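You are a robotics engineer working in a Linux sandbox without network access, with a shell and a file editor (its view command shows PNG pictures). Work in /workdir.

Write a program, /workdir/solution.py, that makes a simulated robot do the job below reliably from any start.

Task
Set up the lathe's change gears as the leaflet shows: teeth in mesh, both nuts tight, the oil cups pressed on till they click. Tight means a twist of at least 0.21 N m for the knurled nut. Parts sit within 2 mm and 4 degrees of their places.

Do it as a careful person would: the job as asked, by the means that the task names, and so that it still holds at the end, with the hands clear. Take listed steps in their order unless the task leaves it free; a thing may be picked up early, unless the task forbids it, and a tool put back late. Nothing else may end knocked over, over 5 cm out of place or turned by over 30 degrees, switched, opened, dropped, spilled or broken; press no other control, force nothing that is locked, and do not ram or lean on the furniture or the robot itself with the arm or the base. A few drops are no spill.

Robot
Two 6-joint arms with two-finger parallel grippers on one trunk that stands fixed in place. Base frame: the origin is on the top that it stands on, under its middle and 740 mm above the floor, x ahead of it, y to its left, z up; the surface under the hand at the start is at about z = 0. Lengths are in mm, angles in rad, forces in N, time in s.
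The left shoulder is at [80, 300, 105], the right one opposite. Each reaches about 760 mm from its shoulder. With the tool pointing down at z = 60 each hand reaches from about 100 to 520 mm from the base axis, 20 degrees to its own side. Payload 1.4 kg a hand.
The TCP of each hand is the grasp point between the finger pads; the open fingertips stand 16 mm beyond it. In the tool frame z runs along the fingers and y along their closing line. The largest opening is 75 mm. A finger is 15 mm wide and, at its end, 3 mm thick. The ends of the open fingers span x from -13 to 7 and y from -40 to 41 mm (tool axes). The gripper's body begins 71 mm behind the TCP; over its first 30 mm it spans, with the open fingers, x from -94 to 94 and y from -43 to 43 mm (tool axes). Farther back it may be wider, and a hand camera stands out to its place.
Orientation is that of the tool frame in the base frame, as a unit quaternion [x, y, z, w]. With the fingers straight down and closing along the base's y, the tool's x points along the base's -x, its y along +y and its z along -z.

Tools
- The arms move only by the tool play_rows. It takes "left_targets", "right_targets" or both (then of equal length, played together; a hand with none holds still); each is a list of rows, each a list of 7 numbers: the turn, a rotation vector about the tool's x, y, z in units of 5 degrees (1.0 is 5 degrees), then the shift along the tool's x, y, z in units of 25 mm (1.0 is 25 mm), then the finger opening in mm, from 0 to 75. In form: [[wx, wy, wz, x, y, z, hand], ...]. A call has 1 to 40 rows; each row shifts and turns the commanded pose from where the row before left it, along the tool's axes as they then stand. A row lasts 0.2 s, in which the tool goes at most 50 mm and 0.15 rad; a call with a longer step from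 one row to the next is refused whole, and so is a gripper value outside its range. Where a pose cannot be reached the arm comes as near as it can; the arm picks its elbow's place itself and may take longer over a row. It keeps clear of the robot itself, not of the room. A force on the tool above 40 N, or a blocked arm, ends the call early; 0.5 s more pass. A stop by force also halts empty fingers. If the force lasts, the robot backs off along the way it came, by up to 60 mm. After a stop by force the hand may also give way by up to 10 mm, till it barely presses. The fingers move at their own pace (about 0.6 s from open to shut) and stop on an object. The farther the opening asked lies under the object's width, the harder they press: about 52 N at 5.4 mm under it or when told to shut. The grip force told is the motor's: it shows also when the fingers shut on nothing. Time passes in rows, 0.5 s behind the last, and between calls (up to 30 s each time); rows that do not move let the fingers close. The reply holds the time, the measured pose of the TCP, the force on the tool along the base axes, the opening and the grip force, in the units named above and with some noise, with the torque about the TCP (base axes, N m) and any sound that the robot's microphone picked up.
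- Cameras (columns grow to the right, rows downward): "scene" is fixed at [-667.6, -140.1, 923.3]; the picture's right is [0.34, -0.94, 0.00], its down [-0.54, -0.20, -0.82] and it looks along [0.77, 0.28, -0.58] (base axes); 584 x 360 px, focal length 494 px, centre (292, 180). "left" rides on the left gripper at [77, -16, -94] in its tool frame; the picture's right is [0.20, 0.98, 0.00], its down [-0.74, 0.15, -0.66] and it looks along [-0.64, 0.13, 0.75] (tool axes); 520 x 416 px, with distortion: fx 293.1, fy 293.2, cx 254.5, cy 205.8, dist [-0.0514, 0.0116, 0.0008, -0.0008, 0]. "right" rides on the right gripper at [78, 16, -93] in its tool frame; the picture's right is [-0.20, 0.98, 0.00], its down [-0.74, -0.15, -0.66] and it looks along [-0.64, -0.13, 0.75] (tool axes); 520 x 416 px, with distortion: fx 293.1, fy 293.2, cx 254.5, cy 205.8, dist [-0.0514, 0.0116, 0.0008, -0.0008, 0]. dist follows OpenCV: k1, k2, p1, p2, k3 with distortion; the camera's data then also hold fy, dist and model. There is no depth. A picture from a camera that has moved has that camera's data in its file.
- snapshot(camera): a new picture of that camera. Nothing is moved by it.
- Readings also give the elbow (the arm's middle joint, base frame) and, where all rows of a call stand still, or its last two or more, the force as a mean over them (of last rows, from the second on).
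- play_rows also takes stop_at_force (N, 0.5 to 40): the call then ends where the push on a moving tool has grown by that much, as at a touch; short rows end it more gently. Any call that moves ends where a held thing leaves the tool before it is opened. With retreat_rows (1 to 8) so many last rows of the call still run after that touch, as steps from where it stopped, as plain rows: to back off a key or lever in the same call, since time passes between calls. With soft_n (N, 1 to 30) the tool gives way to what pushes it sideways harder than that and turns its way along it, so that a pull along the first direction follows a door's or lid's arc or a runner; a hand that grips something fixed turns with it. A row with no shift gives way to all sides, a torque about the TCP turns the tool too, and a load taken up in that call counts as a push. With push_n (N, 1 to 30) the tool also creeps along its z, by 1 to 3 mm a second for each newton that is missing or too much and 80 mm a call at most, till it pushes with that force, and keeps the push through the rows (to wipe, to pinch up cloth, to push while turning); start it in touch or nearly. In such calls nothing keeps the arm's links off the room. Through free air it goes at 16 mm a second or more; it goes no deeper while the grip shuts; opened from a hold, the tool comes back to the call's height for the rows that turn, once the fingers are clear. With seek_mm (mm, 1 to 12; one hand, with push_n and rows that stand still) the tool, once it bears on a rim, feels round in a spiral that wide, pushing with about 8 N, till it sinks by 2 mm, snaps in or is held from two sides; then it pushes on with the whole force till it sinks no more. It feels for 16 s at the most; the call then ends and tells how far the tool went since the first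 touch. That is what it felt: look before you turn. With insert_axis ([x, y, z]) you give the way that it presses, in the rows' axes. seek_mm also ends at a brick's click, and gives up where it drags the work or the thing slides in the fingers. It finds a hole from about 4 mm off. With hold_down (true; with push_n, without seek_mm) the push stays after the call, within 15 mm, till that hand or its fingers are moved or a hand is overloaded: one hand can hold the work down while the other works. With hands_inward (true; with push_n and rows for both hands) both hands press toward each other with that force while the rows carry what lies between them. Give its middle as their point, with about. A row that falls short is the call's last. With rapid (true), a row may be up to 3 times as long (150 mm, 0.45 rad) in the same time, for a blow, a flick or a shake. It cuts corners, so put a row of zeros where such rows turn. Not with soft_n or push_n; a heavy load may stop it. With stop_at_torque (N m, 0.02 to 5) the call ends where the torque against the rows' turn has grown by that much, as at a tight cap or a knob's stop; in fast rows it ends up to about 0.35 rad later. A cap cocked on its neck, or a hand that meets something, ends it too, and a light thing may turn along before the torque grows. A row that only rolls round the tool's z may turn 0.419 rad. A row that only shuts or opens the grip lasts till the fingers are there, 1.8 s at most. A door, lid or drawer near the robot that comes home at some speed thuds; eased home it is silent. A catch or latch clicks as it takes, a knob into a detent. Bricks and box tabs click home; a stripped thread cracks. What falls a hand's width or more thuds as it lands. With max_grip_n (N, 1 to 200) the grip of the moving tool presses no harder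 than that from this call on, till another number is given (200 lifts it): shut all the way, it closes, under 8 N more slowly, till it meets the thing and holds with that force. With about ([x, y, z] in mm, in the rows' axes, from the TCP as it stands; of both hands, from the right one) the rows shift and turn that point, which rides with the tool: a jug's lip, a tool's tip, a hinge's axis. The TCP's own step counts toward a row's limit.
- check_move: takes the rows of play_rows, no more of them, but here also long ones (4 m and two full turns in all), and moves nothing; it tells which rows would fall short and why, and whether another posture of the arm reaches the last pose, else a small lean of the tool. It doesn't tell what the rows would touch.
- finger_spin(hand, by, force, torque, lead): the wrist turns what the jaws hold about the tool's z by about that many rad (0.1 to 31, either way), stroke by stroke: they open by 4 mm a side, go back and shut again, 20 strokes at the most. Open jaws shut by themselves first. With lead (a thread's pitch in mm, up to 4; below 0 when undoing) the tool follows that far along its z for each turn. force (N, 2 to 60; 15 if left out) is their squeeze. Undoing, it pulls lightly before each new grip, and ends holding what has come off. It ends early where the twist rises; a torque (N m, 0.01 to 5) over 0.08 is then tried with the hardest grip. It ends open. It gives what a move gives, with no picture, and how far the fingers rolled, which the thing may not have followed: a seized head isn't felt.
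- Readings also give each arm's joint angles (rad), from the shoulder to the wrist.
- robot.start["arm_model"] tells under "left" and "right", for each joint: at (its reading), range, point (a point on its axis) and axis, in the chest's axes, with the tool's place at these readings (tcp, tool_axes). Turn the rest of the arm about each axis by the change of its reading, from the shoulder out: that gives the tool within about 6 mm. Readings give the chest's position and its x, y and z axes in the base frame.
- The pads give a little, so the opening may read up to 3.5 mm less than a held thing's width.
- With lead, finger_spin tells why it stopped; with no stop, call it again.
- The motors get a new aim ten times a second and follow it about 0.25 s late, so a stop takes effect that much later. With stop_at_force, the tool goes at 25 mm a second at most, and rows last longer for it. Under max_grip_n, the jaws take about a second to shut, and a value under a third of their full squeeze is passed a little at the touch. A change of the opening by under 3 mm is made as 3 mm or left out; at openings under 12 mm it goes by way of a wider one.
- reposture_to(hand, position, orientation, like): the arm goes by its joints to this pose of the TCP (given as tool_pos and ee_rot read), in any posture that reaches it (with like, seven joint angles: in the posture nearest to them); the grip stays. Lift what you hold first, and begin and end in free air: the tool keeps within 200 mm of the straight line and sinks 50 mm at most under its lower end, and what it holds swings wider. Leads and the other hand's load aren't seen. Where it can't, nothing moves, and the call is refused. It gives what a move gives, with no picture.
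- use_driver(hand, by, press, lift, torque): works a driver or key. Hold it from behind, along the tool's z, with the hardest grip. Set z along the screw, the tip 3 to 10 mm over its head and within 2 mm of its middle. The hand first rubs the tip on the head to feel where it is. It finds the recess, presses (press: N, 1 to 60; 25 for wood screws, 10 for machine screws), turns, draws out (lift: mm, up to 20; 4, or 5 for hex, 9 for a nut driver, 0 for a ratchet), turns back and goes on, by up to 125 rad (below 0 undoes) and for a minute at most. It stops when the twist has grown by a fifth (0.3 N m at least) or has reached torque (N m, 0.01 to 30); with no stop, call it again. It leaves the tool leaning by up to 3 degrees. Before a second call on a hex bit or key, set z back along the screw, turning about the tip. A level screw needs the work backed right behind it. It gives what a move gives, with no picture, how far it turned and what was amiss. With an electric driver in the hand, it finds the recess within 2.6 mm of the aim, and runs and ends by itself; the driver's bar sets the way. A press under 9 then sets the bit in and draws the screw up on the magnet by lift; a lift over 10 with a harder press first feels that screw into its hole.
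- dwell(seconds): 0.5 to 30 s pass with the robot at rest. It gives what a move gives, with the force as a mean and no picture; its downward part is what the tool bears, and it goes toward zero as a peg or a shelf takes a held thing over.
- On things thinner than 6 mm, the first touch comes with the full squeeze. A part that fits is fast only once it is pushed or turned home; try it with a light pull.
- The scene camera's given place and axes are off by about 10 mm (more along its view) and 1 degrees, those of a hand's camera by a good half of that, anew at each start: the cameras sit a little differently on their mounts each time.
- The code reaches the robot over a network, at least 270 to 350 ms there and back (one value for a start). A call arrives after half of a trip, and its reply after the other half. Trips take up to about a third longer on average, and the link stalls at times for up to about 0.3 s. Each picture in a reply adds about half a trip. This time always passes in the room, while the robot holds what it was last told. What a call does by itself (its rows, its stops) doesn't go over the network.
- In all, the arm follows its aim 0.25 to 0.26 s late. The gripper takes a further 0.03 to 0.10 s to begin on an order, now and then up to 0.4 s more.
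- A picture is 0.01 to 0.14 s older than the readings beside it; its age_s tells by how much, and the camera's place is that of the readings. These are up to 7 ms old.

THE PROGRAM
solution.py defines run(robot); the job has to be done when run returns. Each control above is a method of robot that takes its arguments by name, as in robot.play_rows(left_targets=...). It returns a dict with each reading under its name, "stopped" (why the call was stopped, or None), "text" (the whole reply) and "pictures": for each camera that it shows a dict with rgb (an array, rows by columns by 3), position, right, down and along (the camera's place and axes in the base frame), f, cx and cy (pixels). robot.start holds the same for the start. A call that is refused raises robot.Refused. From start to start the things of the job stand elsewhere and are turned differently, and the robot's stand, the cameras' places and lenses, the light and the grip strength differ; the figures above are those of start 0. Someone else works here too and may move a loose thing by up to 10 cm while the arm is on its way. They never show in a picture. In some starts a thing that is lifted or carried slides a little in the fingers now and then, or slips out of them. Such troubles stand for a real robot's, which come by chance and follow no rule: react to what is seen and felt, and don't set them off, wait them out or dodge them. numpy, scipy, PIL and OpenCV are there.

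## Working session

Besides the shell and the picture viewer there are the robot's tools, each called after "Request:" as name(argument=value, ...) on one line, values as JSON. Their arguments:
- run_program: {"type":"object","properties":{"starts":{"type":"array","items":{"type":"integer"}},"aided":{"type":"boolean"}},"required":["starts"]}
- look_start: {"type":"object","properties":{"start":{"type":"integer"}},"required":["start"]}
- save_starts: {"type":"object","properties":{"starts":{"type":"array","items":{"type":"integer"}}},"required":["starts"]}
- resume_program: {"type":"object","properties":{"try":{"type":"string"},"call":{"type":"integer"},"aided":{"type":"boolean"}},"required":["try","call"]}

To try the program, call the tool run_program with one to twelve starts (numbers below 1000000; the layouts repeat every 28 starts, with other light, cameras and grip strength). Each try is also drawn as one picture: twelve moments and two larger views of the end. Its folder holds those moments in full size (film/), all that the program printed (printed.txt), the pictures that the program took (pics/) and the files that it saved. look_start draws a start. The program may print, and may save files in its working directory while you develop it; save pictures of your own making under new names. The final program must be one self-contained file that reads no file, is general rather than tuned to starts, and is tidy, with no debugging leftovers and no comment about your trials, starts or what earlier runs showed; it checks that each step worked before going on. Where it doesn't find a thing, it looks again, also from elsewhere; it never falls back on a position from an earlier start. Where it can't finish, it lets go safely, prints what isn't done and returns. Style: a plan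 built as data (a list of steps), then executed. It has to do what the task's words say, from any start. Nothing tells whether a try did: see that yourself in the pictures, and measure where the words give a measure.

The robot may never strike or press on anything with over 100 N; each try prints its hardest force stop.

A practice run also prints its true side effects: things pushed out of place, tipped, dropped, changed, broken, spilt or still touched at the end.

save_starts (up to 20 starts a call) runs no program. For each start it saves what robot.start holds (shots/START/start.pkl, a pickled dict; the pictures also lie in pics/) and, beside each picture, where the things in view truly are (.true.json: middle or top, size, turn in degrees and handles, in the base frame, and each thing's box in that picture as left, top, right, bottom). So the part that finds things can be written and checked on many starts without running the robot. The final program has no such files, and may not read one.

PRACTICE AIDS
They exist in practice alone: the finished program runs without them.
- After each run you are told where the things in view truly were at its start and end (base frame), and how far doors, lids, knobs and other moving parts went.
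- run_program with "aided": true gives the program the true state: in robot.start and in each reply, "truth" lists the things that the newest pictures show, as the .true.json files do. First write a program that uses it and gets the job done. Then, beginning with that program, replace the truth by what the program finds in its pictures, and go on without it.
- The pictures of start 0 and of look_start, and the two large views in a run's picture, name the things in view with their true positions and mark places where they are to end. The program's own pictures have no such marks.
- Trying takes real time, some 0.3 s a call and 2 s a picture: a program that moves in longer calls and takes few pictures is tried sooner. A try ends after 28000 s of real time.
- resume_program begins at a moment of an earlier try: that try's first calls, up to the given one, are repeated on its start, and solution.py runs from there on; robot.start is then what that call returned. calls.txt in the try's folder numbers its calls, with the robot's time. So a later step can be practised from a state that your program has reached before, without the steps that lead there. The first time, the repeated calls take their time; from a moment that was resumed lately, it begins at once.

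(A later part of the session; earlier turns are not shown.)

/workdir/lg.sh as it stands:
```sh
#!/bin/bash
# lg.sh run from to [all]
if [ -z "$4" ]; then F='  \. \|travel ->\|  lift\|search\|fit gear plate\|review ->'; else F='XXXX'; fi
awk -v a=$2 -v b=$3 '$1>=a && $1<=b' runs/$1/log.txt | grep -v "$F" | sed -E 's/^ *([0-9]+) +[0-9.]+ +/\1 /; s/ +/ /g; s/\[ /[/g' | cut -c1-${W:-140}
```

Request:
run_program(starts=[10,17,27,21,23,58,61,62,63,67,68,75], aided=true)

```text
start 10: the program ran to its end; ended at 1459 s after 659 calls; force stops 0; side effects: none; picture: runs/053_start10/film.png
truly, at the start (base frame, mm): gear plate middle [347.0, 134.0, 53.0], turned -133.0 degrees; flanged bushing middle [475.0, 508.0, 26.0], turned 169.0 degrees; flanged bushing middle [655.0, 272.0, 26.0], turned -1.0 degrees; flanged bushing middle [274.0, 344.0, 26.0], turned 85.0 degrees; small steel gear middle [551.0, 467.0, 12.0], turned -34.0 degrees; large iron gear middle [188.0, 218.0, 14.0], turned -28.0 degrees; small brass gear middle [377.0, 468.0, 12.0], turned 69.0 degrees; large fiber gear middle [481.0, 327.0, 12.0], turned 78.0 degrees; spacer middle [254.0, -201.0, 12.0], turned -47.0 degrees; spacer middle [244.0, -28.0, 12.0], turned 142.0 degrees; tie bar middle [441.0, 82.0, 19.0], turned -137.0 degrees; thick washer middle [367.0, 3.0, 13.0], turned -133.0 degrees; thick washer middle [315.0, -49.0, 17.0], turned -135.0 degrees; knurled nut middle [42.0, -77.0, 7.0], turned 131.0 degrees; knurled nut middle [188.0, -54.0, 7.0], turned 47.0 degrees; oil cup middle [190.0, 84.0, 9.0], turned -161.0 degrees
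truly, at the end (base frame, mm): gear plate middle [347.0, 134.0, 53.0], turned -133.0 degrees; small steel gear middle [396.0, 186.0, 33.0], turned -42.0 degrees; large iron gear middle [353.0, 140.0, 35.0], turned -73.0 degrees; small brass gear middle [353.0, 140.0, 57.0], turned -77.0 degrees; large fiber gear middle [309.0, 95.0, 57.0], turned 40.0 degrees; spacer middle [396.0, 185.0, 57.0], turned 55.0 degrees; tie bar middle [352.0, 140.0, 74.0], turned -133.0 degrees; thick washer middle [309.0, 94.0, 80.0], turned -168.0 degrees; thick washer middle [395.0, 186.0, 80.0], turned -68.0 degrees; knurled nut middle [309.0, 94.0, 89.0], turned 23.0 degrees; knurled nut middle [396.0, 186.0, 89.0], turned -78.0 degrees; oil cup middle [352.0, 140.0, 92.0], turned -131.0 degrees; oil cup middle [309.0, 94.0, 106.0], turned 118.0 degrees; oil cup middle [396.0, 186.0, 106.0], turned -151.0 degrees; gear grease tin middle [233.0, -445.0, 43.0], turned -135.0 degrees; leaflet middle [550.0, -90.0, 133.0], turned -132.0 degrees
258 Trouble with the fiber gear: stopped in row 6 (left hand): the held thing left the tool; the commanded pose is now the measured one.
659 All done.

start 17: the program ran to its end; ended at 1380 s after 616 calls; force stops 0; side effects: none; picture: runs/053_start17/film.png
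truly, at the start (base frame, mm): gear plate middle [239.0, 104.0, 53.0], turned -135.0 degrees; flanged bushing middle [298.0, 281.0, 26.0], turned 160.0 degrees; flanged bushing middle [195.0, 243.0, 26.0], turned 42.0 degrees; flanged bushing middle [567.0, 181.0, 26.0], turned -99.0 degrees; small steel gear middle [311.0, 409.0, 12.0], turned -85.0 degrees; large iron gear middle [-89.0, -109.0, 14.0], turned -91.0 degrees; small brass gear middle [507.0, 348.0, 12.0], turned -141.0 degrees; large fiber gear middle [418.0, 227.0, 12.0], turned -19.0 degrees; spacer middle [112.0, -104.0, 12.0], turned 78.0 degrees; spacer middle [56.0, 60.0, 12.0], turned -29.0 degrees; tie bar middle [337.0, 39.0, 19.0], turned -130.0 degrees; thick washer middle [250.0, -45.0, 17.0], turned -135.0 degrees; knurled nut middle [139.0, -7.0, 7.0], turned 159.0 degrees; knurled nut middle [96.0, 102.0, 7.0], turned 168.0 degrees; oil cup middle [17.0, 171.0, 9.0], turned 105.0 degrees; oil cup middle [446.0, 100.0, 9.0], turned 59.0 degrees
truly, at the end (base frame, mm): gear plate middle [239.0, 104.0, 53.0], turned -135.0 degrees; small steel gear middle [289.0, 154.0, 33.0], turned -126.0 degrees; large iron gear middle [244.0, 110.0, 35.0], turned -52.0 degrees; small brass gear middle [244.0, 109.0, 57.0], turned 123.0 degrees; large fiber gear middle [200.0, 65.0, 57.0], turned -66.0 degrees; spacer middle [289.0, 154.0, 57.0], turned 99.0 degrees; tie bar middle [244.0, 109.0, 74.0], turned -135.0 degrees; thick washer middle [289.0, 154.0, 80.0], turned -73.0 degrees; thick washer middle [199.0, 65.0, 80.0], turned -162.0 degrees; knurled nut middle [200.0, 65.0, 89.0], turned -136.0 degrees; knurled nut middle [289.0, 154.0, 89.0], turned -130.0 degrees; oil cup middle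 [200.0, 65.0, 106.0], turned 121.0 degrees; oil cup middle [244.0, 109.0, 92.0], turned 39.0 degrees; oil cup middle [289.0, 154.0, 106.0], turned 13.0 degrees; gear grease tin middle [127.0, -481.0, 43.0], turned -135.0 degrees; leaflet middle [474.0, -106.0, 133.0], turned -139.0 degrees
110 Trouble with the steel gear: stopped in row 3 (left hand): the held thing left the tool; the commanded pose is now the measured one.
229 Trouble with the spacer: the fingers did not get down round the spacer.
592 Trouble with the oil cup: the oil cup slid in the fingers.
616 All done.

start 27: the program ran to its end; ended at 1187 s after 535 calls; force stops 0; side effects: none; picture: runs/053_start27/film.png
truly, at the start (base frame, mm): gear plate middle [379.0, 174.0, 53.0], turned -137.0 degrees; flanged bushing middle [345.0, 465.0, 26.0], turned 66.0 degrees; flanged bushing middle [441.0, 497.0, 26.0], turned -171.0 degrees; flanged bushing middle [673.0, 390.0, 26.0], turned -43.0 degrees; small steel gear middle [257.0, 279.0, 12.0], turned 150.0 degrees; large iron gear middle [244.0, -30.0, 14.0], turned 28.0 degrees; small brass gear middle [233.0, 365.0, 12.0], turned -91.0 degrees; large fiber gear middle [560.0, 266.0, 12.0], turned 82.0 degrees; spacer middle [144.0, 39.0, 12.0], turned -119.0 degrees; spacer middle [193.0, 104.0, 12.0], turned 91.0 degrees; tie bar middle [478.0, 109.0, 19.0], turned -132.0 degrees; thick washer middle [351.0, -14.0, 17.0], turned -135.0 degrees; knurled nut middle [313.0, 346.0, 7.0], turned 67.0 degrees; knurled nut middle [171.0, 173.0, 7.0], turned 45.0 degrees; oil cup middle [360.0, 312.0, 9.0], turned 85.0 degrees; oil cup middle [609.0, 438.0, 9.0], turned 106.0 degrees
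truly, at the end (base frame, mm): gear plate middle [379.0, 174.0, 53.0], turned -137.0 degrees; small steel gear middle [431.0, 222.0, 33.0], turned 89.0 degrees; large iron gear middle [384.0, 179.0, 35.0], turned 96.0 degrees; small brass gear middle [384.0, 179.0, 57.0], turned -80.0 degrees; large fiber gear middle [338.0, 136.0, 57.0], turned 59.0 degrees; spacer middle [430.0, 222.0, 57.0], turned 102.0 degrees; tie bar middle [384.0, 179.0, 74.0], turned -137.0 degrees; thick washer middle [338.0, 136.0, 80.0], turned -71.0 degrees; thick washer middle [430.0, 222.0, 80.0], turned -84.0 degrees; knurled nut middle [430.0, 222.0, 89.0], turned 3.0 degrees; knurled nut middle [338.0, 136.0, 89.0], turned 77.0 degrees; oil cup middle [430.0, 222.0, 106.0], turned 70.0 degrees; oil cup middle [338.0, 136.0, 106.0], turned 78.0 degrees; oil cup middle [384.0, 179.0, 92.0], turned 178.0 degrees; gear grease tin middle [269.0, -410.0, 43.0], turned -135.0 degrees
535 All done.

start 21: the program ran to its end; ended at 1287 s after 595 calls; force stops 0; side effects: none; picture: runs/053_start21/film.png
truly, at the start (base frame, mm): gear plate middle [374.0, 163.0, 53.0], turned -140.0 degrees; flanged bushing middle [554.0, 220.0, 26.0], turned 143.0 degrees; flanged bushing middle [593.0, 247.0, 26.0], turned 126.0 degrees; small steel gear middle [591.0, 427.0, 12.0], turned 119.0 degrees; large iron gear middle [205.0, -113.0, 14.0], turned -23.0 degrees; small brass gear middle [438.0, 525.0, 12.0], turned -153.0 degrees; large fiber gear middle [725.0, 309.0, 12.0], turned -47.0 degrees; spacer middle [324.0, 274.0, 12.0], turned -104.0 degrees; spacer middle [317.0, -58.0, 12.0], turned -65.0 degrees; tie bar middle [479.0, 115.0, 19.0], turned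 -135.0 degrees; thick washer middle [391.0, 26.0, 17.0], turned -135.0 degrees; thick washer middle [351.0, -14.0, 17.0], turned -135.0 degrees; knurled nut middle [225.0, 16.0, 7.0], turned 46.0 degrees; knurled nut middle [210.0, 179.0, 7.0], turned 80.0 degrees; oil cup middle [109.0, 187.0, 9.0], turned 8.0 degrees; oil cup middle [479.0, 413.0, 9.0], turned 15.0 degrees
truly, at the end (base frame, mm): gear plate middle [375.0, 163.0, 53.0], turned -141.0 degrees; small steel gear middle [430.0, 208.0, 33.0], turned 85.0 degrees; large iron gear middle [381.0, 168.0, 35.0], turned 38.0 degrees; small brass gear middle [381.0, 167.0, 57.0], turned -137.0 degrees; large fiber gear middle [332.0, 128.0, 57.0], turned -79.0 degrees; spacer middle [429.0, 209.0, 57.0], turned -120.0 degrees; tie bar middle [380.0, 168.0, 74.0], turned -141.0 degrees; thick washer middle [332.0, 129.0, 80.0], turned -94.0 degrees; thick washer middle [429.0, 209.0, 80.0], turned -87.0 degrees; knurled nut middle [332.0, 128.0, 89.0], turned 100.0 degrees; knurled nut middle [429.0, 208.0, 89.0], turned 127.0 degrees; oil cup middle [332.0, 128.0, 106.0], turned -9.0 degrees; oil cup middle [429.0, 208.0, 106.0], turned 3.0 degrees; oil cup middle [380.0, 168.0, 92.0], turned 105.0 degrees; gear grease tin middle [269.0, -410.0, 43.0], turned -135.0 degrees
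84 Trouble with the bushing: the bushing slid in the fingers.
595 All done.

start 23: the program ran to its end; ended at 1218 s after 531 calls; force stops 0; side effects: none; picture: runs/053_start23/film.png
truly, at the start (base frame, mm): gear plate middle [355.0, 168.0, 53.0], turned -138.0 degrees; flanged bushing middle [266.0, 212.0, 26.0], turned -137.0 degrees; flanged bushing middle [562.0, 242.0, 26.0], turned 73.0 degrees; flanged bushing middle [452.0, 368.0, 26.0], turned 150.0 degrees; small steel gear middle [714.0, 338.0, 12.0], turned 41.0 degrees; large iron gear middle [147.0, 78.0, 14.0], turned 150.0 degrees; small brass gear middle [604.0, 317.0, 12.0], turned 109.0 degrees; large fiber gear middle [408.0, 505.0, 12.0], turned -40.0 degrees; spacer middle [109.0, -119.0, 12.0], turned 88.0 degrees; spacer middle [340.0, -119.0, 12.0], turned -72.0 degrees; tie bar middle [479.0, 115.0, 19.0], turned -135.0 degrees; thick washer middle [390.0, 27.0, 17.0], turned -130.0 degrees; thick washer middle [347.0, -11.0, 17.0], turned -140.0 degrees; knurled nut middle [474.0, 311.0, 7.0], turned 148.0 degrees; knurled nut middle [251.0, -123.0, 7.0], turned 89.0 degrees; oil cup middle [253.0, 286.0, 9.0], turned 70.0 degrees
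truly, at the end (base frame, mm): gear plate middle [355.0, 168.0, 53.0], turned -138.0 degrees; small steel gear middle [408.0, 215.0, 33.0], turned 81.0 degrees; large iron gear middle [361.0, 173.0, 35.0], turned 177.0 degrees; small brass gear middle [361.0, 173.0, 57.0], turned -6.0 degrees; large fiber gear middle [314.0, 130.0, 57.0], turned -105.0 degrees; spacer middle [408.0, 215.0, 57.0], turned -148.0 degrees; tie bar middle [361.0, 173.0, 74.0], turned -138.0 degrees; thick washer middle [407.0, 215.0, 80.0], turned -88.0 degrees; thick washer middle [314.0, 131.0, 80.0], turned -75.0 degrees; knurled nut middle [408.0, 215.0, 89.0], turned 50.0 degrees; knurled nut middle [314.0, 130.0, 89.0], turned 156.0 degrees; oil cup middle [314.0, 130.0, 106.0], turned 24.0 degrees; oil cup middle [361.0, 173.0, 92.0], turned -42.0 degrees; oil cup middle [408.0, 215.0, 106.0], turned 18.0 degrees; gear grease tin middle [269.0, -410.0, 43.0], turned -135.0 degrees
366 Trouble with the knurled nut: the knurled nut slipped out of the fingers.
531 All done.

start 58: the program ran to its end; ended at 1213 s after 544 calls; force stops 0; side effects: none; picture: runs/053_start58/film.png
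truly, at the start (base frame, mm): gear plate middle [367.0, 154.0, 53.0], turned -134.0 degrees; flanged bushing middle [471.0, 516.0, 26.0], turned -13.0 degrees; flanged bushing middle [480.0, 260.0, 26.0], turned 147.0 degrees; flanged bushing middle [569.0, 478.0, 26.0], turned 61.0 degrees; small steel gear middle [296.0, 256.0, 12.0], turned 48.0 degrees; large iron gear middle [240.0, -159.0, 14.0], turned -139.0 degrees; small brass gear middle [615.0, 286.0, 12.0], turned -64.0 degrees; large fiber gear middle [321.0, 390.0, 12.0], turned 47.0 degrees; spacer middle [363.0, -128.0, 12.0], turned 144.0 degrees; tie bar middle [479.0, 115.0, 19.0], turned -135.0 degrees; thick washer middle [391.0, 26.0, 17.0], turned -135.0 degrees; thick washer middle [351.0, -14.0, 17.0], turned -138.0 degrees; knurled nut middle [180.0, 155.0, 7.0], turned 137.0 degrees; knurled nut middle [264.0, 34.0, 7.0], turned -81.0 degrees; oil cup middle [369.0, 562.0, 9.0], turned -34.0 degrees; oil cup middle [279.0, -17.0, 9.0], turned 54.0 degrees
truly, at the end (base frame, mm): gear plate middle [367.0, 154.0, 53.0], turned -134.0 degrees; small steel gear middle [417.0, 204.0, 33.0], turned 40.0 degrees; large iron gear middle [373.0, 159.0, 35.0], turned -63.0 degrees; small brass gear middle [373.0, 159.0, 57.0], turned -58.0 degrees; large fiber gear middle [328.0, 114.0, 57.0], turned -3.0 degrees; spacer middle [417.0, 204.0, 57.0], turned 180.0 degrees; tie bar middle [373.0, 159.0, 74.0], turned -135.0 degrees; thick washer middle [417.0, 204.0, 80.0], turned -77.0 degrees; thick washer middle [329.0, 114.0, 80.0], turned -75.0 degrees; knurled nut middle [329.0, 114.0, 89.0], turned 42.0 degrees; knurled nut middle [417.0, 204.0, 89.0], turned -131.0 degrees; oil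 cup middle [373.0, 159.0, 92.0], turned -98.0 degrees; oil cup middle [329.0, 114.0, 106.0], turned -36.0 degrees; oil cup middle [417.0, 204.0, 106.0], turned -172.0 degrees; gear grease tin middle [269.0, -410.0, 43.0], turned -135.0 degrees
544 All done.

start 61: the program ran to its end; ended at 1324 s after 584 calls; force stops 0; side effects: none; picture: runs/053_start61/film.png
truly, at the start (base frame, mm): gear plate middle [386.0, 190.0, 53.0], turned -135.0 degrees; flanged bushing middle [206.0, 315.0, 26.0], turned 100.0 degrees; flanged bushing middle [588.0, 424.0, 26.0], turned -87.0 degrees; flanged bushing middle [595.0, 560.0, 26.0], turned -12.0 degrees; small steel gear middle [431.0, 474.0, 12.0], turned -123.0 degrees; large iron gear middle [246.0, 59.0, 14.0], turned -136.0 degrees; small brass gear middle [493.0, 316.0, 12.0], turned 63.0 degrees; large fiber gear middle [692.0, 304.0, 12.0], turned -5.0 degrees; spacer middle [213.0, 136.0, 12.0], turned -109.0 degrees; spacer middle [159.0, -86.0, 12.0], turned 164.0 degrees; tie bar middle [479.0, 115.0, 19.0], turned -135.0 degrees; thick washer middle [394.0, 22.0, 17.0], turned -137.0 degrees; thick washer middle [349.0, -13.0, 17.0], turned -131.0 degrees; knurled nut middle [291.0, -67.0, 7.0], turned -144.0 degrees; knurled nut middle [184.0, 1.0, 7.0], turned 84.0 degrees; oil cup middle [313.0, 334.0, 9.0], turned 16.0 degrees
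truly, at the end (base frame, mm): gear plate middle [386.0, 190.0, 53.0], turned -135.0 degrees; small steel gear middle [436.0, 240.0, 33.0], turned 148.0 degrees; large iron gear middle [391.0, 195.0, 35.0], turned -69.0 degrees; small brass gear middle [391.0, 195.0, 57.0], turned 115.0 degrees; large fiber gear middle [347.0, 151.0, 57.0], turned -30.0 degrees; spacer middle [436.0, 240.0, 57.0], turned -124.0 degrees; tie bar middle [391.0, 195.0, 74.0], turned -135.0 degrees; thick washer middle [435.0, 240.0, 80.0], turned -91.0 degrees; thick washer middle [346.0, 151.0, 80.0], turned -95.0 degrees; knurled nut middle [436.0, 240.0, 89.0], turned -177.0 degrees; knurled nut middle [347.0, 151.0, 89.0], turned 71.0 degrees; oil cup middle [347.0, 151.0, 106.0], turned -19.0 degrees; oil cup middle [436.0, 240.0, 106.0], turned 168.0 degrees; oil cup middle [391.0, 195.0, 92.0], turned -178.0 degrees; gear grease tin middle [269.0, -410.0, 43.0], turned -135.0 degrees
399 Trouble with the knurled nut: the knurled nut slipped out of the fingers.
496 Trouble with the knurled nut: the knurled nut slipped out of the fingers.
584 All done.

start 62: the program ran to its end; ended at 1293 s after 596 calls; force stops 0; side effects: none; picture: runs/053_start62/film.png
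truly, at the start (base frame, mm): gear plate middle [382.0, 163.0, 53.0], turned -135.0 degrees; flanged bushing middle [378.0, 461.0, 26.0], turned 114.0 degrees; flanged bushing middle [575.0, 222.0, 26.0], turned 57.0 degrees; flanged bushing middle [306.0, 329.0, 26.0], turned 168.0 degrees; small steel gear middle [495.0, 313.0, 12.0], turned -120.0 degrees; large iron gear middle [124.0, 168.0, 14.0], turned -109.0 degrees; small brass gear middle [528.0, 487.0, 12.0], turned -83.0 degrees; large fiber gear middle [710.0, 297.0, 12.0], turned 104.0 degrees; spacer middle [377.0, -210.0, 12.0], turned -51.0 degrees; spacer middle [281.0, 197.0, 12.0], turned 25.0 degrees; tie bar middle [477.0, 115.0, 19.0], turned -135.0 degrees; thick washer middle [351.0, -14.0, 17.0], turned -135.0 degrees; knurled nut middle [179.0, -39.0, 7.0], turned -151.0 degrees; knurled nut middle [240.0, 37.0, 7.0], turned 49.0 degrees; oil cup middle [429.0, 373.0, 9.0], turned -162.0 degrees; oil cup middle [450.0, 416.0, 9.0], turned -123.0 degrees
truly, at the end (base frame, mm): gear plate middle [382.0, 163.0, 53.0], turned -135.0 degrees; small steel gear middle [432.0, 213.0, 33.0], turned 162.0 degrees; large iron gear middle [388.0, 168.0, 35.0], turned -64.0 degrees; small brass gear middle [388.0, 168.0, 57.0], turned -59.0 degrees; large fiber gear middle [343.0, 124.0, 57.0], turned 73.0 degrees; spacer middle [432.0, 214.0, 57.0], turned -7.0 degrees; tie bar middle [388.0, 169.0, 74.0], turned -135.0 degrees; thick washer middle [432.0, 213.0, 80.0], turned -75.0 degrees; thick washer middle [344.0, 124.0, 80.0], turned -73.0 degrees; knurled nut middle [432.0, 214.0, 89.0], turned -64.0 degrees; knurled nut middle [343.0, 124.0, 89.0], turned 103.0 degrees; oil cup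 middle [388.0, 169.0, 92.0], turned 166.0 degrees; oil cup middle [432.0, 214.0, 106.0], turned -154.0 degrees; oil cup middle [344.0, 124.0, 106.0], turned -44.0 degrees; gear grease tin middle [269.0, -410.0, 43.0], turned -135.0 degrees
119 Trouble with the steel gear: the fingers missed the steel gear.
464 Trouble with the knurled nut: the knurled nut slid in the fingers.
596 All done.

start 63: the program ran to its end; ended at 1184 s after 529 calls; force stops 0; side effects: none; picture: runs/053_start63/film.png
truly, at the start (base frame, mm): gear plate middle [380.0, 175.0, 53.0], turned -135.0 degrees; flanged bushing middle [203.0, 314.0, 26.0], turned -12.0 degrees; flanged bushing middle [388.0, 478.0, 26.0], turned -149.0 degrees; small steel gear middle [346.0, 357.0, 12.0], turned 86.0 degrees; large iron gear middle [128.0, 44.0, 14.0], turned 44.0 degrees; small brass gear middle [535.0, 296.0, 12.0], turned -126.0 degrees; large fiber gear middle [642.0, 258.0, 12.0], turned 159.0 degrees; spacer middle [178.0, -114.0, 12.0], turned -144.0 degrees; spacer middle [224.0, -141.0, 12.0], turned -103.0 degrees; tie bar middle [479.0, 121.0, 19.0], turned -139.0 degrees; thick washer middle [390.0, 30.0, 17.0], turned -135.0 degrees; thick washer middle [351.0, -14.0, 17.0], turned -135.0 degrees; knurled nut middle [236.0, 34.0, 7.0], turned 173.0 degrees; knurled nut middle [188.0, 218.0, 7.0], turned -130.0 degrees; oil cup middle [325.0, 256.0, 9.0], turned 0.0 degrees; oil cup middle [265.0, -30.0, 9.0], turned -138.0 degrees
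truly, at the end (base frame, mm): gear plate middle [380.0, 175.0, 53.0], turned -135.0 degrees; small steel gear middle [430.0, 224.0, 33.0], turned 60.0 degrees; large iron gear middle [386.0, 180.0, 35.0], turned 103.0 degrees; small brass gear middle [386.0, 180.0, 57.0], turned 103.0 degrees; large fiber gear middle [341.0, 136.0, 57.0], turned 134.0 degrees; spacer middle [430.0, 224.0, 57.0], turned -43.0 degrees; tie bar middle [386.0, 180.0, 74.0], turned -135.0 degrees; thick washer middle [341.0, 135.0, 80.0], turned -74.0 degrees; thick washer middle [430.0, 225.0, 80.0], turned -66.0 degrees; knurled nut middle [430.0, 225.0, 89.0], turned -96.0 degrees; knurled nut middle [341.0, 136.0, 89.0], turned -137.0 degrees; oil cup middle [430.0, 225.0, 106.0], turned -2.0 degrees; oil cup middle [341.0, 136.0, 106.0], turned -110.0 degrees; oil cup middle [386.0, 180.0, 92.0], turned -117.0 degrees; gear grease tin middle [269.0, -410.0, 43.0], turned -135.0 degrees; leaflet middle [566.0, -79.0, 133.0], turned -132.0 degrees
262 Trouble with the tie bar: stopped in row 3 (left hand): the held thing left the tool; the commanded pose is now the measured one.
450 Trouble with the knurled nut: the knurled nut slipped out of the fingers.
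529 All done.

start 67: the program ran to its end; ended at 1184 s after 531 calls; force stops 0; side effects: none; picture: runs/053_start67/film.png
truly, at the start (base frame, mm): gear plate middle [287.0, 195.0, 53.0], turned -135.0 degrees; flanged bushing middle [547.0, 262.0, 26.0], turned 89.0 degrees; flanged bushing middle [429.0, 361.0, 26.0], turned 45.0 degrees; small steel gear middle [234.0, 441.0, 12.0], turned -172.0 degrees; large iron gear middle [148.0, 78.0, 14.0], turned -132.0 degrees; small brass gear middle [347.0, 514.0, 12.0], turned 43.0 degrees; large fiber gear middle [596.0, 352.0, 12.0], turned -126.0 degrees; spacer middle [208.0, -180.0, 12.0], turned 19.0 degrees; spacer middle [284.0, -142.0, 12.0], turned -71.0 degrees; tie bar middle [409.0, 115.0, 19.0], turned -135.0 degrees; thick washer middle [320.0, 26.0, 17.0], turned -135.0 degrees; thick washer middle [280.0, -14.0, 17.0], turned -135.0 degrees; knurled nut middle [129.0, -47.0, 7.0], turned 2.0 degrees; knurled nut middle [217.0, 34.0, 7.0], turned -39.0 degrees; oil cup middle [91.0, 154.0, 9.0], turned -113.0 degrees; oil cup middle [469.0, 309.0, 9.0], turned -65.0 degrees
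truly, at the end (base frame, mm): gear plate middle [287.0, 194.0, 53.0], turned -135.0 degrees; small steel gear middle [337.0, 245.0, 33.0], turned 168.0 degrees; large iron gear middle [292.0, 200.0, 35.0], turned -104.0 degrees; small brass gear middle [292.0, 200.0, 57.0], turned -108.0 degrees; large fiber gear middle [248.0, 155.0, 57.0], turned -169.0 degrees; spacer middle [337.0, 244.0, 57.0], turned 164.0 degrees; tie bar middle [292.0, 200.0, 74.0], turned -135.0 degrees; thick washer middle [248.0, 155.0, 80.0], turned -75.0 degrees; thick washer middle [336.0, 245.0, 80.0], turned -58.0 degrees; knurled nut middle [248.0, 155.0, 89.0], turned 175.0 degrees; knurled nut middle [336.0, 245.0, 89.0], turned 54.0 degrees; oil cup middle [292.0, 200.0, 92.0], turned 35.0 degrees; oil cup middle [336.0, 245.0, 106.0], turned -80.0 degrees; oil cup middle [248.0, 155.0, 106.0], turned -104.0 degrees; gear grease tin middle [198.0, -410.0, 43.0], turned -135.0 degrees; leaflet middle [544.0, 13.0, 133.0], turned -131.0 degrees
531 All done.

start 68: the program ran to its end; ended at 1190 s after 538 calls; force stops 0; side effects: none; picture: runs/053_start68/film.png
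truly, at the start (base frame, mm): gear plate middle [362.0, 197.0, 53.0], turned -130.0 degrees; flanged bushing middle [626.0, 405.0, 26.0], turned 41.0 degrees; flanged bushing middle [506.0, 414.0, 26.0], turned -85.0 degrees; flanged bushing middle [177.0, 315.0, 26.0], turned 76.0 degrees; small steel gear middle [463.0, 504.0, 12.0], turned 140.0 degrees; large iron gear middle [220.0, 64.0, 14.0], turned 138.0 degrees; small brass gear middle [543.0, 283.0, 12.0], turned 168.0 degrees; large fiber gear middle [704.0, 286.0, 12.0], turned 82.0 degrees; spacer middle [231.0, -75.0, 12.0], turned 117.0 degrees; spacer middle [243.0, 306.0, 12.0], turned 168.0 degrees; tie bar middle [479.0, 115.0, 19.0], turned -135.0 degrees; thick washer middle [351.0, -14.0, 17.0], turned -135.0 degrees; knurled nut middle [147.0, -134.0, 7.0], turned 39.0 degrees; knurled nut middle [309.0, 324.0, 7.0], turned -127.0 degrees; oil cup middle [574.0, 428.0, 9.0], turned -107.0 degrees; oil cup middle [401.0, 372.0, 9.0], turned -86.0 degrees
truly, at the end (base frame, mm): gear plate middle [362.0, 197.0, 53.0], turned -130.0 degrees; small steel gear middle [407.0, 251.0, 33.0], turned 70.0 degrees; large iron gear middle [367.0, 203.0, 35.0], turned -164.0 degrees; small brass gear middle [367.0, 203.0, 57.0], turned -169.0 degrees; large fiber gear middle [326.0, 155.0, 57.0], turned 58.0 degrees; spacer middle [407.0, 251.0, 57.0], turned 141.0 degrees; tie bar middle [366.0, 203.0, 74.0], turned -131.0 degrees; thick washer middle [326.0, 155.0, 80.0], turned -69.0 degrees; thick washer middle [408.0, 251.0, 80.0], turned -66.0 degrees; knurled nut middle [407.0, 251.0, 89.0], turned 136.0 degrees; knurled nut middle [326.0, 155.0, 89.0], turned -133.0 degrees; oil cup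 middle [407.0, 251.0, 106.0], turned -131.0 degrees; oil cup middle [367.0, 203.0, 92.0], turned -117.0 degrees; oil cup middle [326.0, 155.0, 106.0], turned 108.0 degrees; gear grease tin middle [269.0, -410.0, 43.0], turned -135.0 degrees
249 Trouble with the fiber gear: the fingers did not get down round the fiber gear.
538 All done.

start 75: the program ran to its end; ended at 1295 s after 578 calls; force stops 0; side effects: none; picture: runs/053_start75/film.png
truly, at the start (base frame, mm): gear plate middle [388.0, 163.0, 53.0], turned -136.0 degrees; flanged bushing middle [489.0, 507.0, 26.0], turned -73.0 degrees; flanged bushing middle [513.0, 403.0, 26.0], turned 10.0 degrees; flanged bushing middle [260.0, 186.0, 26.0], turned -173.0 degrees; small steel gear middle [685.0, 363.0, 12.0], turned 112.0 degrees; large iron gear middle [293.0, -164.0, 14.0], turned -159.0 degrees; small brass gear middle [485.0, 340.0, 12.0], turned -62.0 degrees; large fiber gear middle [575.0, 304.0, 12.0], turned -44.0 degrees; spacer middle [105.0, -43.0, 12.0], turned 39.0 degrees; spacer middle [178.0, 85.0, 12.0], turned 86.0 degrees; tie bar middle [480.0, 118.0, 19.0], turned -134.0 degrees; thick washer middle [391.0, 26.0, 17.0], turned -135.0 degrees; thick washer middle [351.0, -14.0, 17.0], turned -135.0 degrees; knurled nut middle [196.0, 293.0, 7.0], turned -1.0 degrees; knurled nut middle [213.0, -18.0, 7.0], turned -52.0 degrees; oil cup middle [240.0, 242.0, 9.0], turned 40.0 degrees
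truly, at the end (base frame, mm): gear plate middle [388.0, 163.0, 53.0], turned -137.0 degrees; small steel gear middle [440.0, 211.0, 33.0], turned 146.0 degrees; large iron gear middle [393.0, 168.0, 35.0], turned -129.0 degrees; small brass gear middle [393.0, 168.0, 57.0], turned -131.0 degrees; large fiber gear middle [348.0, 125.0, 57.0], turned -77.0 degrees; spacer middle [439.0, 211.0, 57.0], turned 32.0 degrees; tie bar middle [393.0, 168.0, 74.0], turned -137.0 degrees; thick washer middle [438.0, 211.0, 80.0], turned -91.0 degrees; thick washer middle [347.0, 125.0, 80.0], turned -71.0 degrees; knurled nut middle [348.0, 125.0, 89.0], turned -142.0 degrees; knurled nut middle [439.0, 211.0, 89.0], turned 43.0 degrees; oil cup middle [439.0, 211.0, 106.0], turned 28.0 degrees; oil cup middle [393.0, 168.0, 92.0], turned -135.0 degrees; oil cup middle [348.0, 125.0, 106.0], turned -63.0 degrees; gear grease tin middle [269.0, -410.0, 43.0], turned -135.0 degrees
120 Trouble with the steel gear: the fingers missed the steel gear.
202 Trouble with the iron gear: the iron gear sticks 26 mm above its seat.
578 All done.
```

```bash
cd /workdir && ls runs/053_start61 | grep -v ck_ | tr '\n' ' ' && echo && for s in 10 17 27 21 23 58 61 62 63 67 68 75; do echo -n "$s: "; grep -B1 "tighten -> True" runs/053_start$s/log.txt | grep -o "tz [-0-9.]*" | tr '\n' ' '; echo; done
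```

```text
calls.pkl calls.txt film film.png log.txt pics printed.txt recs.pkl solution.py 
10: tz 0.45 tz 0.36 tz 0.43 
17: tz 0.44 tz 0.43 
27: tz 0.57 tz 0.49 
21: tz 0.46 tz 0.52 
23: tz 0.46 tz 0.52 
58: tz 0.45 tz 0.55 
61: tz 0.39 tz 0.45 tz 0.46 
62: tz 0.44 tz 0.52 
63: tz 0.46 tz 0.57 tz 0.50 
67: tz 0.44 tz 0.45 
68: tz 0.53 tz 0.44 
75: tz 0.31 tz 0.48 tz 0.36 tz 0.54 
```

```bash
cd /workdir && W=130 ./lg.sh 053_start61 388 416 a | grep -v "review\|fit gear\|look \|search\|travel\|lift" | tail -48
```

```text
391 . 30 {'then_open': 0} l [434.5 240.1 113.9] h1.87 t-0.22 gap 30.8 F[-3.5 0.1 0.5] tz 0.04 
391 tighten 
392 . 6 {'max_grip_n': 25} l [434.1 238.5 114. ] h1.66 t-0.22 gap 30.4 F[5.9 -0.6 4. ] tz 0.04 
392 tighten -> False h 94.9 xy [0.1 0.5] lean 0.8 yaw -1.41 push 1.5
393 . 28 {'stop_at_torque': 0.18} l [435.2 242.3 111.8] h-1.87 t-0.23 gap 30.3 F[-3.9 1.8 0. ] tz 0.04 
394 . 1 {'then_open': 46.2} l [433.5 243.3 112.7] h-1.86 t-0.24 gap 46.4 F[-1.2 0.3 -1.9] tz 0.03 
395 . 30 {'then_open': 0} l [434.3 238.8 113.7] h1.92 t-0.21 gap 30.1 F[-5.9 0.5 0.2] tz 0.03 
395 tighten 
396 . 6 {'max_grip_n': 25} l [434.3 238.5 114. ] h1.71 t-0.21 gap 30.1 F[4.5 -1.4 2.7] tz 0.05 
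396 tighten -> False h 94.8 xy [0. 0.6] lean 0.9 yaw -1.36 push 1.5
397 . 29 {'stop_at_torque': 0.18} l [435.2 242.9 112. ] h-1.95 t-0.22 gap 30.3 F[-6.9 1.3 -0.5] tz -0.02 
398 . 1 {'then_open': 46.2} l [433.5 243.9 112.7] h-1.95 t-0.23 gap 46.4 F[-1.6 -0.9 -2.3] tz 0.04 
399 . 31 {'then_open': 0} l [434.7 239.4 115.8] h1.97 t-0.21 gap 6.6 F[-4.6 0.8 -0.3] tz 0.03 
399 PRINT Trouble with the knurled nut: the knurled nut slipped out of the fingers.
399 let_go 
400 . 1 {'then_open': 45.2} l [432.4 239.9 116.5] h1.97 t-0.21 gap 45.6 F[-2.5 0.1 -2.5] tz -0.01 
401 . 2 l [430.6 240.2 128.8] h1.97 t-0.21 gap 45.6 F[-4.4 0.9 -2.4] tz 0.02 
401 inspect 
402 heights_on_stud -> 0.76@84.2 0.76@84.1 0.55@85.4 0.45@89.2
402 fit knurled nut q 0.75 n 63 [434.1 240.2 84.6] lean 3.7
402 leaning_on_stud -> 0.75 [0. 0. 84.9] lean 0
403 . 13 {'then_open': None} l [425.4 236.9 153.3] h0.73 t-0.23 gap 45.6 F[-6.1 1.4 -3.1] tz 0.08 
404 heights_on_stud -> 0.75@83.9 0.71@83.7 0.71@83.6 0.59@85.4
404 inspect -> (np.float64(84.0), 0) seat 82.0 err [-2. 1. -2.2]
404 take_again 
405 . 9 {'then_open': None} l [428.5 243.7 144.4] h0.00 t-0.23 gap 55.6 F[0.4 0.1 1.9] tz 0.04 
405 take_hold 
406 . 7 l [433.6 241.8 108. ] h0.00 t-0.23 gap 55.6 F[1.4 -0.7 1.8] tz 0.01 
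407 . 2 l [432. 242.1 105.2] h0.00 t-0.22 gap 55.6 F[1.6 0.3 2.6] tz 0.04 
407 settle -> [-0.4 0.9 1.3]
408 . 0 {'then_open': 0, 'max_grip_n': 200} l [431.9 241.4 105.1] h0.00 t-0.22 gap 30.8 F[0.1 0.6 3.1] tz 0.00 
408 take_hold -> in_hand [2.6 0. 21.2] tilt 0.224 side -0.005
408 take_again -> None h 84.0 xy [-0. -0.] lean 0.0 yaw 0.00 push 0.0
408 lower 
408 lower -> None h 84.0 xy [-0. -0.] lean 0.0 yaw 0.00 push 0.0
408 tighten 
409 . 5 {'max_grip_n': 25} l [432.1 242.2 105.4] h-0.20 t-0.23 gap 31.0 F[-1.8 -0.4 -1.3] tz 0.07 
409 tighten -> False h 84.6 xy [-0.4 -0.1] lean 0.3 yaw -0.20 push 1.5
410 . 14 {'stop_at_torque': 0.18} l [435.4 242.5 104.7] h-1.90 t-0.23 gap 31.0 F[-5.2 1.3 -1.7] tz 0.01 
411 . 1 {'then_open': 46.2} l [435.8 242.9 105.1] h-1.90 t-0.24 gap 46.0 F[-2. 0. -1.6] tz 0.03 
412 . 30 {'then_open': 0} l [434.3 240. 110. ] h1.89 t-0.22 gap 30.8 F[-5.9 1. 0.8] tz 0.03 
412 tighten 
413 . 6 {'max_grip_n': 25} l [434.4 239. 110.2] h1.67 t-0.22 gap 30.6 F[5.8 -1.4 3.4] tz 0.06 
413 tighten -> False h 89.4 xy [-0.6 0.4] lean 0.3 yaw 1.67 push 1.5
414 . 28 {'stop_at_torque': 0.18} l [435.2 241.4 108.2] h-1.85 t-0.24 gap 30.4 F[-7.6 0.5 0.2] tz 0.07 
415 . 1 {'then_open': 46.2} l [434.3 242. 108.7] h-1.85 t-0.24 gap 46.4 F[-2.8 0.8 -2.1] tz 0.02 
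416 . 30 {'then_open': 0} l [434.6 240.1 109.7] h1.93 t-0.22 gap 30.4 F[-5.4 0.6 -0.3] tz 0.02 
416 tighten 
```

```bash
cd /workdir && ls && wc -l src/*.py
```

```text
allt.pkl
bak
build.py
dev
exp
insp.pkl
lg.sh
lib.py
log.txt
pics
runs
sheet.py
shots
solution.py
src
start0
summ.py
summ2.py
view
   161 src/01_math.py
   196 src/02_kit.py
   357 src/03_picture.py
    68 src/04_room.py
    47 src/05_belief.py
   249 src/06_arm.py
   374 src/07_bench.py
   125 src/08_route.py
   149 src/09_survey.py
   333 src/10_fetch.py
   373 src/11_fitting.py
    44 src/12_plan.py
  2476 total
```

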